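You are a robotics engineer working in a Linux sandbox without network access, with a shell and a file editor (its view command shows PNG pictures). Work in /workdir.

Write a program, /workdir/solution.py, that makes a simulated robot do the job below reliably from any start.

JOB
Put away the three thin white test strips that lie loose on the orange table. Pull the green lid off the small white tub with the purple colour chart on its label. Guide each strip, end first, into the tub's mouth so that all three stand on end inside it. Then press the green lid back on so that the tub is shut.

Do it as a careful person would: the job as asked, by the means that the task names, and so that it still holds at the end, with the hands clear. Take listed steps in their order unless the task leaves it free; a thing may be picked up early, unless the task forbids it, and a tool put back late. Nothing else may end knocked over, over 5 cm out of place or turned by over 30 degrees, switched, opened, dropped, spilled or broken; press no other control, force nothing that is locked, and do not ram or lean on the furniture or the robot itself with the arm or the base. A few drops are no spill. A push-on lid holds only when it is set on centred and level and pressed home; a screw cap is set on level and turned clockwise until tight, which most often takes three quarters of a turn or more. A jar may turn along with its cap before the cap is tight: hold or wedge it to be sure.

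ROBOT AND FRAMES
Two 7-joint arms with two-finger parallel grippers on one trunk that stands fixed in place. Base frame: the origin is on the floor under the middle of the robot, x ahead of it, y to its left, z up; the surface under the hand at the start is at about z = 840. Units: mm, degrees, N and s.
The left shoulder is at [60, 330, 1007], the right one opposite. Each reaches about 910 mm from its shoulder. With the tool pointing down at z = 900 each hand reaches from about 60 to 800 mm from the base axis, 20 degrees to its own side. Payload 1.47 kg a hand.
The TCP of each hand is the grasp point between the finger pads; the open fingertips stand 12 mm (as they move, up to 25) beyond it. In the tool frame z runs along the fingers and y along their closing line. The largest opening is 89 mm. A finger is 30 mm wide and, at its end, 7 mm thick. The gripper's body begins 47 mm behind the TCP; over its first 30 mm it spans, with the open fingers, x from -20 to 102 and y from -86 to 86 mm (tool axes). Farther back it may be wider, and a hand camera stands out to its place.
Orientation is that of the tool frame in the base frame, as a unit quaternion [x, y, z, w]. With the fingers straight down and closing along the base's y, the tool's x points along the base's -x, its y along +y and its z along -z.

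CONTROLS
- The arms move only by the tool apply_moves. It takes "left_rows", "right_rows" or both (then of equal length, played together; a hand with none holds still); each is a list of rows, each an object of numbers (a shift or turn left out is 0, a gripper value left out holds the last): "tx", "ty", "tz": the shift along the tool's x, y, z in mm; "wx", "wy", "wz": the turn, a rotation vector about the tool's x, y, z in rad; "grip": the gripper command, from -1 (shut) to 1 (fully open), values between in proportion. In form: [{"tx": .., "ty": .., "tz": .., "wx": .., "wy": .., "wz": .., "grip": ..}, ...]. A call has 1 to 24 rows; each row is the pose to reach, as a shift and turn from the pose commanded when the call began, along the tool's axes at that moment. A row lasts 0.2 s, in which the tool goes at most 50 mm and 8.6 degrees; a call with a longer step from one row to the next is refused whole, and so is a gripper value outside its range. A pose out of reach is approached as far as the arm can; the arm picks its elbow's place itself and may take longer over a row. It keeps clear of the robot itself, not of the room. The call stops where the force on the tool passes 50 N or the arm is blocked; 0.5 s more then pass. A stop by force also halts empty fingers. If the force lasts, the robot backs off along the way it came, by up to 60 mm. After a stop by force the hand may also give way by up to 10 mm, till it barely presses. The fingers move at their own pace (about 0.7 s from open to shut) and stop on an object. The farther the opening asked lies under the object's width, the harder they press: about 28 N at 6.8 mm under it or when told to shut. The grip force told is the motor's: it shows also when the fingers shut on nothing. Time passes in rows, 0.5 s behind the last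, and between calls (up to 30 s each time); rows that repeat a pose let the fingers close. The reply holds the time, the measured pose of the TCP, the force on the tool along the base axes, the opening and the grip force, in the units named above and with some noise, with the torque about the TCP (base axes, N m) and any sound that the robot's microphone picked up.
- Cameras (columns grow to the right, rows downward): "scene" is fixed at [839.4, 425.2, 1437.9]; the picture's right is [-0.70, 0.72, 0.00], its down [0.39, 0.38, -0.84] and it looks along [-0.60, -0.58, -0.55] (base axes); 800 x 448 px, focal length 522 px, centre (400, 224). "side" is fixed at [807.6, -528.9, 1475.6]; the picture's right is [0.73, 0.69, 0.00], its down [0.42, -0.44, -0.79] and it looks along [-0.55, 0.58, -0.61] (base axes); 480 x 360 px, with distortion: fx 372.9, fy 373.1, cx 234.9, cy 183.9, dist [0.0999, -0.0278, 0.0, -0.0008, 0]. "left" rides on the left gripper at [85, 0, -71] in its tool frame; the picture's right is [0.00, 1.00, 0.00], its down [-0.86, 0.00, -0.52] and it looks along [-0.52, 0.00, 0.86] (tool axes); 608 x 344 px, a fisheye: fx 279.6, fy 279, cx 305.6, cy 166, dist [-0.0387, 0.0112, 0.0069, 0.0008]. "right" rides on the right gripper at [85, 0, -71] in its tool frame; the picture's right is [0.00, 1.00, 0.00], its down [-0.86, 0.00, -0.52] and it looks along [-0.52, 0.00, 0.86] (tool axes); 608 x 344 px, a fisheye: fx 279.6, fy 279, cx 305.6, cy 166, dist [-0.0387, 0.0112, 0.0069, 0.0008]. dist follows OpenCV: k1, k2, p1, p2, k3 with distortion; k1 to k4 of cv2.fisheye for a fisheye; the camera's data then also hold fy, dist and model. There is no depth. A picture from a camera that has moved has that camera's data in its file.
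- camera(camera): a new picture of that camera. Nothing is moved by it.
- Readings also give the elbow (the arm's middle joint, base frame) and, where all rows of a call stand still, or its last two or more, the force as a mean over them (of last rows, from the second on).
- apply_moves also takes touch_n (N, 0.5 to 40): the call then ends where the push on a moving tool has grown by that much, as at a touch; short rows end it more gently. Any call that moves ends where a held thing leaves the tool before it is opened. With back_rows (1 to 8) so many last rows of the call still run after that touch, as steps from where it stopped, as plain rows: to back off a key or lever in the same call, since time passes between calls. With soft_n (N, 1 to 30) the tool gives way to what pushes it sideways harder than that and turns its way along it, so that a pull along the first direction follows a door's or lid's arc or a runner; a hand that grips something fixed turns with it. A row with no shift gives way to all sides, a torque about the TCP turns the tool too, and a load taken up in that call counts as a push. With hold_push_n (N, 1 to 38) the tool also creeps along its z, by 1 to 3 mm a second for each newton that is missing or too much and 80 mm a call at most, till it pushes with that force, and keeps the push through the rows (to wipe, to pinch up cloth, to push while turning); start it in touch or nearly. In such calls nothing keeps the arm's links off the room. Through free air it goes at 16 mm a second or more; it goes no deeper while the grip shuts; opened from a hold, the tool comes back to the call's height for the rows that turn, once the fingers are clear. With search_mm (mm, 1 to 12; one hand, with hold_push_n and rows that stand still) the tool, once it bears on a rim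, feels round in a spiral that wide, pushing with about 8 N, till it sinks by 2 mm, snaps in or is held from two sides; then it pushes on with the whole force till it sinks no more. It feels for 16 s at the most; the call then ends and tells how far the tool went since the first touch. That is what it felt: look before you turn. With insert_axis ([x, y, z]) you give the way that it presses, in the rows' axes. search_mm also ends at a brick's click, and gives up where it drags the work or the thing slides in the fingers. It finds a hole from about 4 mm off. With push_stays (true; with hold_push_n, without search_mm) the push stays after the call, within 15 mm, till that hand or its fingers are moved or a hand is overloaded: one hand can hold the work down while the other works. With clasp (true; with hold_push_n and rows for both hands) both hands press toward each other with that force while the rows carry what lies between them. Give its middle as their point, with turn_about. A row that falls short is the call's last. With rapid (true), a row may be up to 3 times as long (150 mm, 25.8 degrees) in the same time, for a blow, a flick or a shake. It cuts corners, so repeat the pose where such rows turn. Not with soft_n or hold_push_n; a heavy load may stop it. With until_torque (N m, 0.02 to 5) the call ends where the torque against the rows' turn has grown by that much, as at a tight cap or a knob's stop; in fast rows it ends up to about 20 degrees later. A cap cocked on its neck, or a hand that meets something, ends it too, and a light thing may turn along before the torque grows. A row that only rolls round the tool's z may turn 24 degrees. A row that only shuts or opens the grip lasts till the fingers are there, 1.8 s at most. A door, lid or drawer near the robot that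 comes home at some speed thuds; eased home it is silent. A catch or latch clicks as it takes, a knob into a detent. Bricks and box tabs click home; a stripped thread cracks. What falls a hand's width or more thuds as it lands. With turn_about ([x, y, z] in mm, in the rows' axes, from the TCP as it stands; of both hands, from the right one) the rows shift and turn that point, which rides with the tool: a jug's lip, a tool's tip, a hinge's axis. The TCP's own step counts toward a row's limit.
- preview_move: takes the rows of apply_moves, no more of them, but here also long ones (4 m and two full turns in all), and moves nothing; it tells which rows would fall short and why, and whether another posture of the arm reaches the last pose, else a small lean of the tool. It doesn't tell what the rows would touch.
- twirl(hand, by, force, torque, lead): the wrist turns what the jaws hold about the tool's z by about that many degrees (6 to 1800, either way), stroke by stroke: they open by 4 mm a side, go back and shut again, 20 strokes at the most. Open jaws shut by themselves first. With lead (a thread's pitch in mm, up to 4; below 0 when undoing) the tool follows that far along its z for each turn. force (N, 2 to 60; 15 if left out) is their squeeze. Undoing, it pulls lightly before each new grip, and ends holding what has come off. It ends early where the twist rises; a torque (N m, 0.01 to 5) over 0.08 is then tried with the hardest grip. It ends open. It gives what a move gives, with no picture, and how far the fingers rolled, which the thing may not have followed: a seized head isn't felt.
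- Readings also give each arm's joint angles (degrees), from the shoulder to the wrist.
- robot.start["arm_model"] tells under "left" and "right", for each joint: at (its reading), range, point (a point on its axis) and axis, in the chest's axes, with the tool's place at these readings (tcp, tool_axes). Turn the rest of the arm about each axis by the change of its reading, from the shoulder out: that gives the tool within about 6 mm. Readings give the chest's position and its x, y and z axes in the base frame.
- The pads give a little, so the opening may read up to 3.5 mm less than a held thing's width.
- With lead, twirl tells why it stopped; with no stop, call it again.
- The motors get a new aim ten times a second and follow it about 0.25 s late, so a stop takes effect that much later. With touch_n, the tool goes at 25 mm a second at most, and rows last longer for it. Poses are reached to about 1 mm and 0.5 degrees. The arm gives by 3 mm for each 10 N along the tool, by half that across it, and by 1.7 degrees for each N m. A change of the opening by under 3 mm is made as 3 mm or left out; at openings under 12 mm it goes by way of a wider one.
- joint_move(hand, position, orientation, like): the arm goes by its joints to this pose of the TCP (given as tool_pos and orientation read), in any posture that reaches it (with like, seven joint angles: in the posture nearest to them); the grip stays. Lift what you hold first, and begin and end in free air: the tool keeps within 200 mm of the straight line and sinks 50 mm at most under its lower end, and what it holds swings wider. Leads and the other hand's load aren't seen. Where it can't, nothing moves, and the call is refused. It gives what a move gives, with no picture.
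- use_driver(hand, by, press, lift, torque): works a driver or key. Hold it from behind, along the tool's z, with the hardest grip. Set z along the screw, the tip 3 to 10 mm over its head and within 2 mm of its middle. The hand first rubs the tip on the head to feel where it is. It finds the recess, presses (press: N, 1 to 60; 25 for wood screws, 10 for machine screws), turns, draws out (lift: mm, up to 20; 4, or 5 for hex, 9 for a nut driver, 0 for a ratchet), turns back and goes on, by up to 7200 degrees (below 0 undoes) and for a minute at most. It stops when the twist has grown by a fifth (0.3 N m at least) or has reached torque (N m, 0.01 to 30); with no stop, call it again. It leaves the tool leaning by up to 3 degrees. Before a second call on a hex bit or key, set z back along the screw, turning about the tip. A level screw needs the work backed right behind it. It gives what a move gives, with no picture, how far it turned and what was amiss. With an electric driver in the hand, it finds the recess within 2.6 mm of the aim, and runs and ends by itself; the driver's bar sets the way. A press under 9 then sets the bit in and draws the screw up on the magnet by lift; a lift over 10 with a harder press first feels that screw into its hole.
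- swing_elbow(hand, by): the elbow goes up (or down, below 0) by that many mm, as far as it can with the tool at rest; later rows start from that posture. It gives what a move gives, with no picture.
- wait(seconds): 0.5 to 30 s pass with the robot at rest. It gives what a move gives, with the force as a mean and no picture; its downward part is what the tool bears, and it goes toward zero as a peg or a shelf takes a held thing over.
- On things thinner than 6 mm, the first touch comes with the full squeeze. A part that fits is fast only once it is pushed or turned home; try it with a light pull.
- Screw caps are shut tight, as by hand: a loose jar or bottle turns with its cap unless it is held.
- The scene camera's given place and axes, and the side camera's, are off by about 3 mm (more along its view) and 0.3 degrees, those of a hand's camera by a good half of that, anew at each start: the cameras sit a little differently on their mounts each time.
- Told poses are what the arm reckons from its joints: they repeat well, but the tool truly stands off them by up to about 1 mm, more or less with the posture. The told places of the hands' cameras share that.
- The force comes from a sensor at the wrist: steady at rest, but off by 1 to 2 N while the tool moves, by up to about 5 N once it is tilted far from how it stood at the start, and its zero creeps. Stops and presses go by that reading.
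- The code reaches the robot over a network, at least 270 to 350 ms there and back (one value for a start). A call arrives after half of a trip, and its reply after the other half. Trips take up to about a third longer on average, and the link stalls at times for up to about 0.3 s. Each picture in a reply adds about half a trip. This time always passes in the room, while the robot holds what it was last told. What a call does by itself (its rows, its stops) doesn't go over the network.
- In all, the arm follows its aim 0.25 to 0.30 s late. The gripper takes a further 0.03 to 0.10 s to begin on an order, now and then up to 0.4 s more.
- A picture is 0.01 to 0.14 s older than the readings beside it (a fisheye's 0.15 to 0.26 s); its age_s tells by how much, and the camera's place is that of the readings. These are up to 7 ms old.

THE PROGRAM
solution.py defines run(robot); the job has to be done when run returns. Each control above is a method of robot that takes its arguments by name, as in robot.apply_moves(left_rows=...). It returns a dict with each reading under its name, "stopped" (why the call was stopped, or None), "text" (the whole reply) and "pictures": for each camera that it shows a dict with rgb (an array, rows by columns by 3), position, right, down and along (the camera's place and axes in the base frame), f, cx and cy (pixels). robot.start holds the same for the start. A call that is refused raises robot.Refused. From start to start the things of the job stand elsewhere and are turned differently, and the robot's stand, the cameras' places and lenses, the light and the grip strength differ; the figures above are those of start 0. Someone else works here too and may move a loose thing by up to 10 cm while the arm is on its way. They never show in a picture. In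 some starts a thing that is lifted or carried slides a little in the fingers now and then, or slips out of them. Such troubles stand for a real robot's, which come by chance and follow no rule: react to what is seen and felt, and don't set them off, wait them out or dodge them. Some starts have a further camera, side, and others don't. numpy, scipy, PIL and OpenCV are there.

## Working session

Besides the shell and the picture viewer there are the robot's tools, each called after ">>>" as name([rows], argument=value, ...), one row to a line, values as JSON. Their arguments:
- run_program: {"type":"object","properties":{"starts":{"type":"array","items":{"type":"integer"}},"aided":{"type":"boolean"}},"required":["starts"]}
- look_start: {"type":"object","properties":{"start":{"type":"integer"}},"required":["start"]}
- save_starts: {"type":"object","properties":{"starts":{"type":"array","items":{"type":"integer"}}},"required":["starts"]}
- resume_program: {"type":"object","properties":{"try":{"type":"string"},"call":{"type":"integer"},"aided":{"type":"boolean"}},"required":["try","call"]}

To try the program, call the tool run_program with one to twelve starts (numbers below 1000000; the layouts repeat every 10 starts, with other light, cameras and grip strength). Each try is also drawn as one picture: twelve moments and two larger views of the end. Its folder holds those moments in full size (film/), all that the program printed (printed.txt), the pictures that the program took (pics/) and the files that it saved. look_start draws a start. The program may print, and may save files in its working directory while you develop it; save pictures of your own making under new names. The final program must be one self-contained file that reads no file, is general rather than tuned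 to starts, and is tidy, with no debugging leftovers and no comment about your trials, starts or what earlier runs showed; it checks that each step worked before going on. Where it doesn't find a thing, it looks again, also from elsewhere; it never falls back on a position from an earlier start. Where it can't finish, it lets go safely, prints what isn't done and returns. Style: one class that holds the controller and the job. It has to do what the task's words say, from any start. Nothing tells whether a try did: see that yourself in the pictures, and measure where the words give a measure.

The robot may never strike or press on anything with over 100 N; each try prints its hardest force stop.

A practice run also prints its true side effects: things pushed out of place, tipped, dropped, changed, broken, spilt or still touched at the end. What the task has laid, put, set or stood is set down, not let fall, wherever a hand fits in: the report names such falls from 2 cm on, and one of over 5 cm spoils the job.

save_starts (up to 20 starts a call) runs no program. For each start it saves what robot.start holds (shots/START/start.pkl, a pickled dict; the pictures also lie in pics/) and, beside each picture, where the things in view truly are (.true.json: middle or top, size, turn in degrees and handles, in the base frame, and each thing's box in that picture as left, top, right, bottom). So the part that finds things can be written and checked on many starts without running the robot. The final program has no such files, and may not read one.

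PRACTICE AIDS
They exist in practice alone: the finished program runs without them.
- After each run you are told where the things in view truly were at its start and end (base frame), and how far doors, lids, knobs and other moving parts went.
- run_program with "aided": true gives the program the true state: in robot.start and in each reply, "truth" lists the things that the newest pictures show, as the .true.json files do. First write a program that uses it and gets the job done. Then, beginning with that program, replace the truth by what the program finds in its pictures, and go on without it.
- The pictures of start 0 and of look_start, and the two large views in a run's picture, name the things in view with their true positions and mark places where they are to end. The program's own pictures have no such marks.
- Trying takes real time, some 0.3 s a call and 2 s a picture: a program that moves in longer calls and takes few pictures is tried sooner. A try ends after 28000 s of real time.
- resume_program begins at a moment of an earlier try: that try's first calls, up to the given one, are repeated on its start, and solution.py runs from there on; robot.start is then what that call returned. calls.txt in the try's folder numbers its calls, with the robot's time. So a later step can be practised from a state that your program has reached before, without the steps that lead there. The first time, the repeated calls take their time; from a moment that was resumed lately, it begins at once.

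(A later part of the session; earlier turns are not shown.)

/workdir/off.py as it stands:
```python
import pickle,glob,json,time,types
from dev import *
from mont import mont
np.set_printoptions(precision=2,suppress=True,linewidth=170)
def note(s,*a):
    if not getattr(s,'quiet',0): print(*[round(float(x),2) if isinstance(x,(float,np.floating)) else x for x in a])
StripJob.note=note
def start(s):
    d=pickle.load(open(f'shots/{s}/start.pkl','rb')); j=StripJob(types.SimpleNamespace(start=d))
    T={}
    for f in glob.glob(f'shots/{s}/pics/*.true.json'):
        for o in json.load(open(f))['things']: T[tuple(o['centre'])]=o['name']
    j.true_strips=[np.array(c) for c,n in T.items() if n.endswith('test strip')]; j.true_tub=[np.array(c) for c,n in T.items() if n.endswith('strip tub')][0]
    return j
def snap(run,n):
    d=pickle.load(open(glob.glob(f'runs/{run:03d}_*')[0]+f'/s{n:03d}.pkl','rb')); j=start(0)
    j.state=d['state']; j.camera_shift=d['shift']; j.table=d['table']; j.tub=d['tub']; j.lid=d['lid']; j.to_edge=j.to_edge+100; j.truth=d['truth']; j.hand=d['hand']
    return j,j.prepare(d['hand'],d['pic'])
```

View /workdir/start0/pics/000_scene.png

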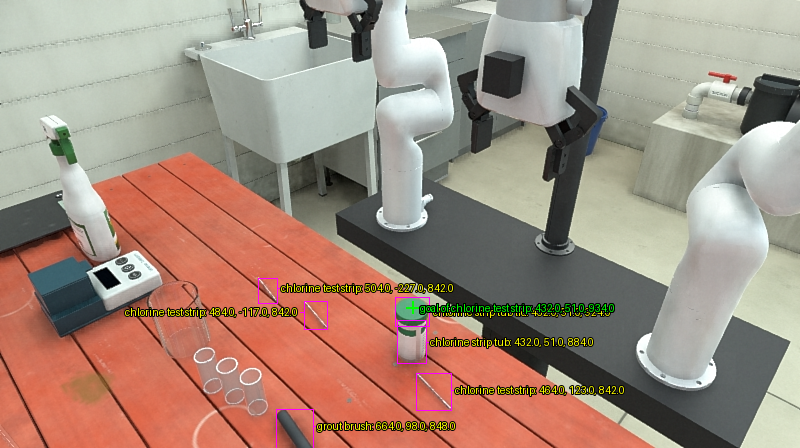

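```bash
cd /workdir && cat t.py vw.py mont.py && cat lib.py && cat exp7.py && ls runs/010*
```

```text
from off import *
ims=[]
for s in range(20):
    j=start(s); j.quiet=1; t=time.time()
    for h in HANDS: j.calibrate(h,[j.prepare(h,j.state['pictures'][h])])
    P=[j.prepare(h,j.state['pictures'][h]) for h in HANDS]
    j.chart_table(P); j.tub=j.find_tub(P); j.chart_table(P); S=j.find_strips(P)
    print(s,None if j.tub is None else (j.tub-j.true_tub)[:2],[(round(min(j.gap(x['centre'],c) for c in j.true_strips)),round(x['azimuth']),round(float(x['level']),2),round(x['length']),round(float(x['light']),2)) for x in S],round(time.time()-t,1))
    if s in(0,7,8,9): ims.append(np.dstack([j.bare*120,np.clip(j.to_clutter*4,0,255),(j.to_edge>0)*120]).astype(np.uint8))
cv2.imwrite('view/a.png',mont(ims,2))
import sys,glob,cv2
from mont import mont
run=glob.glob(f'runs/{int(sys.argv[1]):03d}_*')[0]
fs=sorted(f for f in glob.glob(run+'/pics/*.png') if '/000_' not in f)
sel=eval(sys.argv[2]) if len(sys.argv)>2 else range(len(fs))
sc=float(sys.argv[3]) if len(sys.argv)>3 else 1
cols=int(sys.argv[4]) if len(sys.argv)>4 else 3
ims=[]
for i in sel:
    if i>=len(fs): break
    im=cv2.imread(fs[i]); 
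    im=cv2.resize(im,(int(608*sc),int(344*sc)),interpolation=cv2.INTER_CUBIC if sc>=1 else cv2.INTER_AREA)
    cv2.putText(im,f'{i%len(fs)} '+fs[i].split('/')[-1][:-4],(3,15),0,.5,(0,255,255),1); ims.append(im)
cv2.imwrite('view/a.png',mont(ims,cols)); print(len(fs))
import pickle,cv2,numpy as np,sys
def mont(ims,cols):
    h=max(i.shape[0] for i in ims); w=max(i.shape[1] for i in ims)
    rows=(len(ims)+cols-1)//cols
    M=np.zeros((rows*h,cols*w,3),np.uint8)
    for k,i in enumerate(ims):
        M[(k//cols)*h:(k//cols)*h+i.shape[0],(k%cols)*w:(k%cols)*w+i.shape[1]]=i
    return M
if __name__=='__main__':
    for cam,cols in(('left',3),('scene',2),('right',3)):
        ims=[]
        for s in range(10):
            d=pickle.load(open(f'shots/{s}/start.pkl','rb'))
            im=d['pictures'][cam]['rgb'][:,:,::-1].copy()
            cv2.putText(im,str(s),(5,25),0,1,(0,255,255),2)
            ims.append(im)
        cv2.imwrite(f'view/m_{cam}.png',mont(ims[1:] if cam!='scene' else ims[1:9],cols))
import numpy as np, cv2, pickle, os
from scipy.spatial.transform import Rotation as Rot
def unit(v):
    v=np.asarray(v,float); return v/np.linalg.norm(v)
def frame(z,y):
    z=unit(z); y=np.asarray(y,float); y=unit(y-z*(y@z)); return np.column_stack([np.cross(y,z),y,z])
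DOWN=frame([0,0,-1],[0,1,0])
def Rz(d): return Rot.from_euler('z',d,degrees=True).as_matrix()
def Ry(d): return Rot.from_euler('y',d,degrees=True).as_matrix()
def Rx(d): return Rot.from_euler('x',d,degrees=True).as_matrix()
class Bot:
    def __init__(s,robot):
        s.r=robot; s.last=robot.start; s.n=0
        s.cmd={h:s.pose(h) for h in('left','right')}
    def pose(s,h):
        return np.array(s.last[h+'_tool_pos'],float),Rot.from_quat(s.last[h+'_orientation']).as_matrix()
    def rows(s,h,p,R,step=35,turn=7,grip=None,hold=0):
        p0,R0=s.cmd[h]
        p=p0 if p is None else np.asarray(p,float); R=R0 if R is None else R
        d=R0.T@(p-p0); w=Rot.from_matrix(R0.T@R).as_rotvec()
        n=int(max(1,np.ceil(np.linalg.norm(d)/step),np.ceil(np.degrees(np.linalg.norm(w))/turn)))
        out=[]
        for k in list(range(1,n+1))+[n]*hold:
            r=dict(zip(('tx','ty','tz','wx','wy','wz'),map(float,np.r_[d,w]*k/n)))
            if grip is not None: r['grip']=grip
            out.append(r)
        return out
    def go(s,h,p=None,R=None,step=35,turn=7,grip=None,hold=0,say=True,**kw):
        for _ in range(6):
            rows=s.rows(h,p,R,step,turn,grip,hold)
            s.last=s.r.apply_moves(**{h+'_rows':rows[:24]},**kw)
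            p0,R0=s.cmd[h]; r=rows[:24][-1]; dp=R0@[r['tx'],r['ty'],r['tz']]; w=np.array([r['wx'],r['wy'],r['wz']])
            f=1
            if s.last['stopped'] and dp@dp>0: f=(s.pose(h)[0]-p0)@dp/(dp@dp)
            s.cmd[h]=(p0+dp*f,R0@Rot.from_rotvec(w*f).as_matrix())
            if 'hold_push_n' in kw or 'soft_n' in kw: s.cmd[h]=s.pose(h)
            if len(rows)<=24 or s.last['stopped']: break
        if say: s.say(h,p,R)
        return s.last
    def say(s,h,p=None,R=None):
        L=s.last; q,Q=s.pose(h)
        print(h,'t',L['time_s'],'pos',q,'err',None if p is None else np.round(q-p,1),None if R is None else round(np.degrees(Rot.from_matrix(Q.T@R).magnitude()),2),'F',L[h+'_ft_force'],'open',L[h+'_opening'],L[h+'_finger_force'],(L['stopped'] or '')[:20],[(k,v) for k,v in L.items() if 'sound' in k or 'hear' in k])
    def snap(s,c,tag=''):
        r=s.r.camera(camera=c); s.n+=1
        pickle.dump({'pic':r['pictures'][c],'truth':r.get('truth'),'read':{k:v for k,v in s.last.items() if k!='pictures'}},open(f'snap{s.n:02d}_{c}{tag}.pkl','wb'))
        return r
def skew(a): return np.array([[0,-a[2],a[1]],[a[2],0,-a[0]],[-a[1],a[0],0]])
class Arm:
    def __init__(s,start,h):
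        m=start['arm_model'][h]; c=np.array(start['chest position']); A=np.array(start['chest axes']).T
        s.q0=np.radians(m['at']); s.lim=np.radians(m['range'])
        s.pt=np.array(m['point'])@A.T+c; s.ax=np.array([unit(a) for a in m['axis']])@A.T
        s.p=np.array(start[h+'_tool_pos']); s.R=Rot.from_quat(start[h+'_orientation']).as_matrix()
    def fk(s,q):
        q=np.atleast_2d(q); n=len(q); R=np.tile(np.eye(3),(n,1,1)); t=np.zeros((n,3)); P=[];A=[]
        for j in range(7):
            P.append(R@s.pt[j]+t); A.append(R@s.ax[j])
            K=skew(s.ax[j]); a=(q[:,j]-s.q0[j])[:,None,None]
            R=R@(np.eye(3)+np.sin(a)*K+(1-np.cos(a))*K@K); t=P[-1]-R@s.pt[j]
        return R@s.p+t,R@s.R,np.stack(P,1),np.stack(A,1)
    def ik(s,p,R,q,it=40,w=np.ones(7)):
        q=np.atleast_2d(q).copy()
        for _ in range(it):
            pp,RR,P,A=s.fk(q)
            e=np.c_[(p-pp)/300,Rot.from_matrix(R@RR.transpose(0,2,1)).as_rotvec()]
            J=np.concatenate([np.cross(A,pp[:,None]-P)/300,A],2).transpose(0,2,1)*w
            dq=(J.transpose(0,2,1)@np.linalg.solve(J@J.transpose(0,2,1)+1e-3*np.eye(6),e[...,None]))[...,0]*w
            q=np.clip(q+dq*np.minimum(1,0.4/(np.abs(dq).max(1,keepdims=True)+1e-9)),s.lim[:,0],s.lim[:,1])
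        return q,np.linalg.norm(e,axis=1)*300
    def sols(s,p,R):
        az=np.arctan2(p[1]-s.pt[0][1],p[0]-s.pt[0][0])*s.ax[0][2]
        seeds=np.array([[az,0.2,0,1.9,a,b,c] for a in(-2.2,0,2.2) for b in(-0.5,1) for c in(-2,0,2)])
        q,e=s.ik(p,R,seeds,60,np.array([1,1,0,1,1,1,1.]))
        q=q[e<1]; out=[]
        for k in q:
            if all(np.abs(k-o).max()>0.05 for o in out): out.append(k)
        return out
def project(pic,P):
    d=np.asarray(P,float)-pic['position']; x,y,z=d@pic['right'],d@pic['down'],d@pic['along']
    if pic.get('model')=='fisheye':
        r=np.hypot(x,y)+1e-9; t=np.arctan2(r,z); k=pic['dist']; g=t*(1+k[0]*t**2+k[1]*t**4+k[2]*t**6+k[3]*t**8)/r; u,v=x*g,y*g
    else:
        u,v=x/z,y/z
        if 'dist' in pic:
            k=pic['dist']; r2=u*u+v*v; g=1+k[0]*r2+k[1]*r2**2+k[4]*r2**3
            u,v=u*g+2*k[2]*u*v+k[3]*(r2+2*u*u),v*g+k[2]*(r2+2*v*v)+2*k[3]*u*v
    return np.stack([pic['cx']+pic['f']*u,pic['cy']+pic.get('fy',pic['f'])*v],-1)
def aim(az,dip):
    a,d=np.radians([az,dip]); return frame([np.cos(a)*np.cos(d),np.sin(a)*np.cos(d),-np.sin(d)],[np.sin(a),-np.cos(a),0])
def jm(b,h,p,R,pick=None):
    arm=Arm(b.r.start,h); S=arm.sols(np.array(p,float),R)
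    q=min(S,key=pick or (lambda q:abs(q[4])+0.3*abs(q[6])))
    print('like',np.round(np.degrees(q)))
    b.last=b.r.joint_move(hand=h,position=list(map(float,p)),orientation=list(map(float,Rot.from_matrix(R).as_quat())),like=list(map(float,np.degrees(q))))
    b.cmd[h]=(np.array(p,float),R); b.say(h,p,R)

def tr(b,c='scene',only=''):
    r=b.snap(c)
    for o in r['truth']:
        t=str([o['name'][9:],o['centre'],o['yaw'],o['tilt'],o['foot_top_z']]) if 'chlorine' in o['name'] else ''
        if t and t not in tr.seen: print('   ',b.n,t); tr.seen.add(t)
    return r['truth']
tr.seen=set()
def G(o): return o/44.5-1
def ray(pic,uv):
    n=cv2.fisheye.undistortPoints(np.array(uv,float).reshape(-1,1,2),np.array([[pic['f'],0,pic['cx']],[0,pic['fy'],pic['cy']],[0,0,1]]),pic['dist']).reshape(-1,2)
    return n[:,:1]*pic['right']+n[:,1:]*pic['down']+pic['along']
def quick_strip(pic,c):
    x,y=np.meshgrid(np.arange(-45,45,.4),np.arange(-45,45,.4)); P=np.stack([x+c[0],y+c[1],0*x+c[2]],-1)
    uv=project(pic,P).astype(np.float32); im=cv2.remap(pic['rgb'],uv[...,0],uv[...,1],cv2.INTER_LINEAR).astype(float)
    m=((im[...,2]>0.75*im[...,0])&(im[...,2]>80)).astype(np.uint8)
    n,lab,st,_=cv2.connectedComponentsWithStats(m); k=1+np.argmax(st[1:,4]); Q=P[lab==k]
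    u,s,v=np.linalg.svd(Q-Q.mean(0),full_matrices=False); return v[0]
def run(robot):
    b=Bot(robot); T=np.array([436,52,840.]); Z=np.array([0,0,1.]); S=np.array([420,230,840.])
    az=85; d=Rz(az)[:,0]; H=aim(az,10); L=aim(az,90); ph=T+54*Z-13*d
    q=dict(say=False)
    b.go('left',S+200*Z,L,grip=G(64),**q); b.go('left',S+60*Z,L,**q); b.go('left',S+24.5*Z,L,step=8,**q); b.go('left',grip=-1)
    b.go('left',S+130*Z,L,**q)
    b.go('right',ph-70*d+100*Z,H,grip=G(66),**q);b.go('right',ph-70*d+10*Z,H,**q); b.go('right',ph,H,step=20,**q); b.go('right',grip=-1)
    for off in ([0,0],[1,0],[0,1.5],[-2.5,0],[2,-3]):
        P=T+[*off,0]; print('off',off)
        b.go('left',P+130*Z,L,**q); b.go('left',P+115*Z,L,step=8,**q); tr(b,'right')
        r=b.go('left',hold=3,hold_push_n=8,search_mm=6); print([(k,v) for k,v in r.items() if not k.startswith(('left_','right_','chest','text','truth','pic','time','left joints'))]); tr(b,'right')
        b.go('left',b.cmd['left'][0]+25*Z,L,step=2)
    b.go('left',T+115*Z,L,step=8,**q)
    b.go('left',hold=3,hold_push_n=8,search_mm=6)
    b.go('left',grip=G(64)); b.go('left',T+130*Z,L,**q); b.go('left',grip=G(10),**q); tr(b,'right')
    b.go('left',T+110*Z,L,step=1,touch_n=3)
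    for f in (8,14,20,30,38):
        b.go('left',hold=8,hold_push_n=f)
    b.go('left',T+135*Z,L,step=5); tr(b,'right')
calls.txt
film
film.png
pics
printed.txt
snap01_right.pkl
snap02_right.pkl
snap03_right.pkl
snap04_right.pkl
snap05_right.pkl
snap06_right.pkl
snap07_right.pkl
snap08_right.pkl
snap09_right.pkl
snap10_right.pkl
snap11_right.pkl
snap12_right.pkl
solution.py
```

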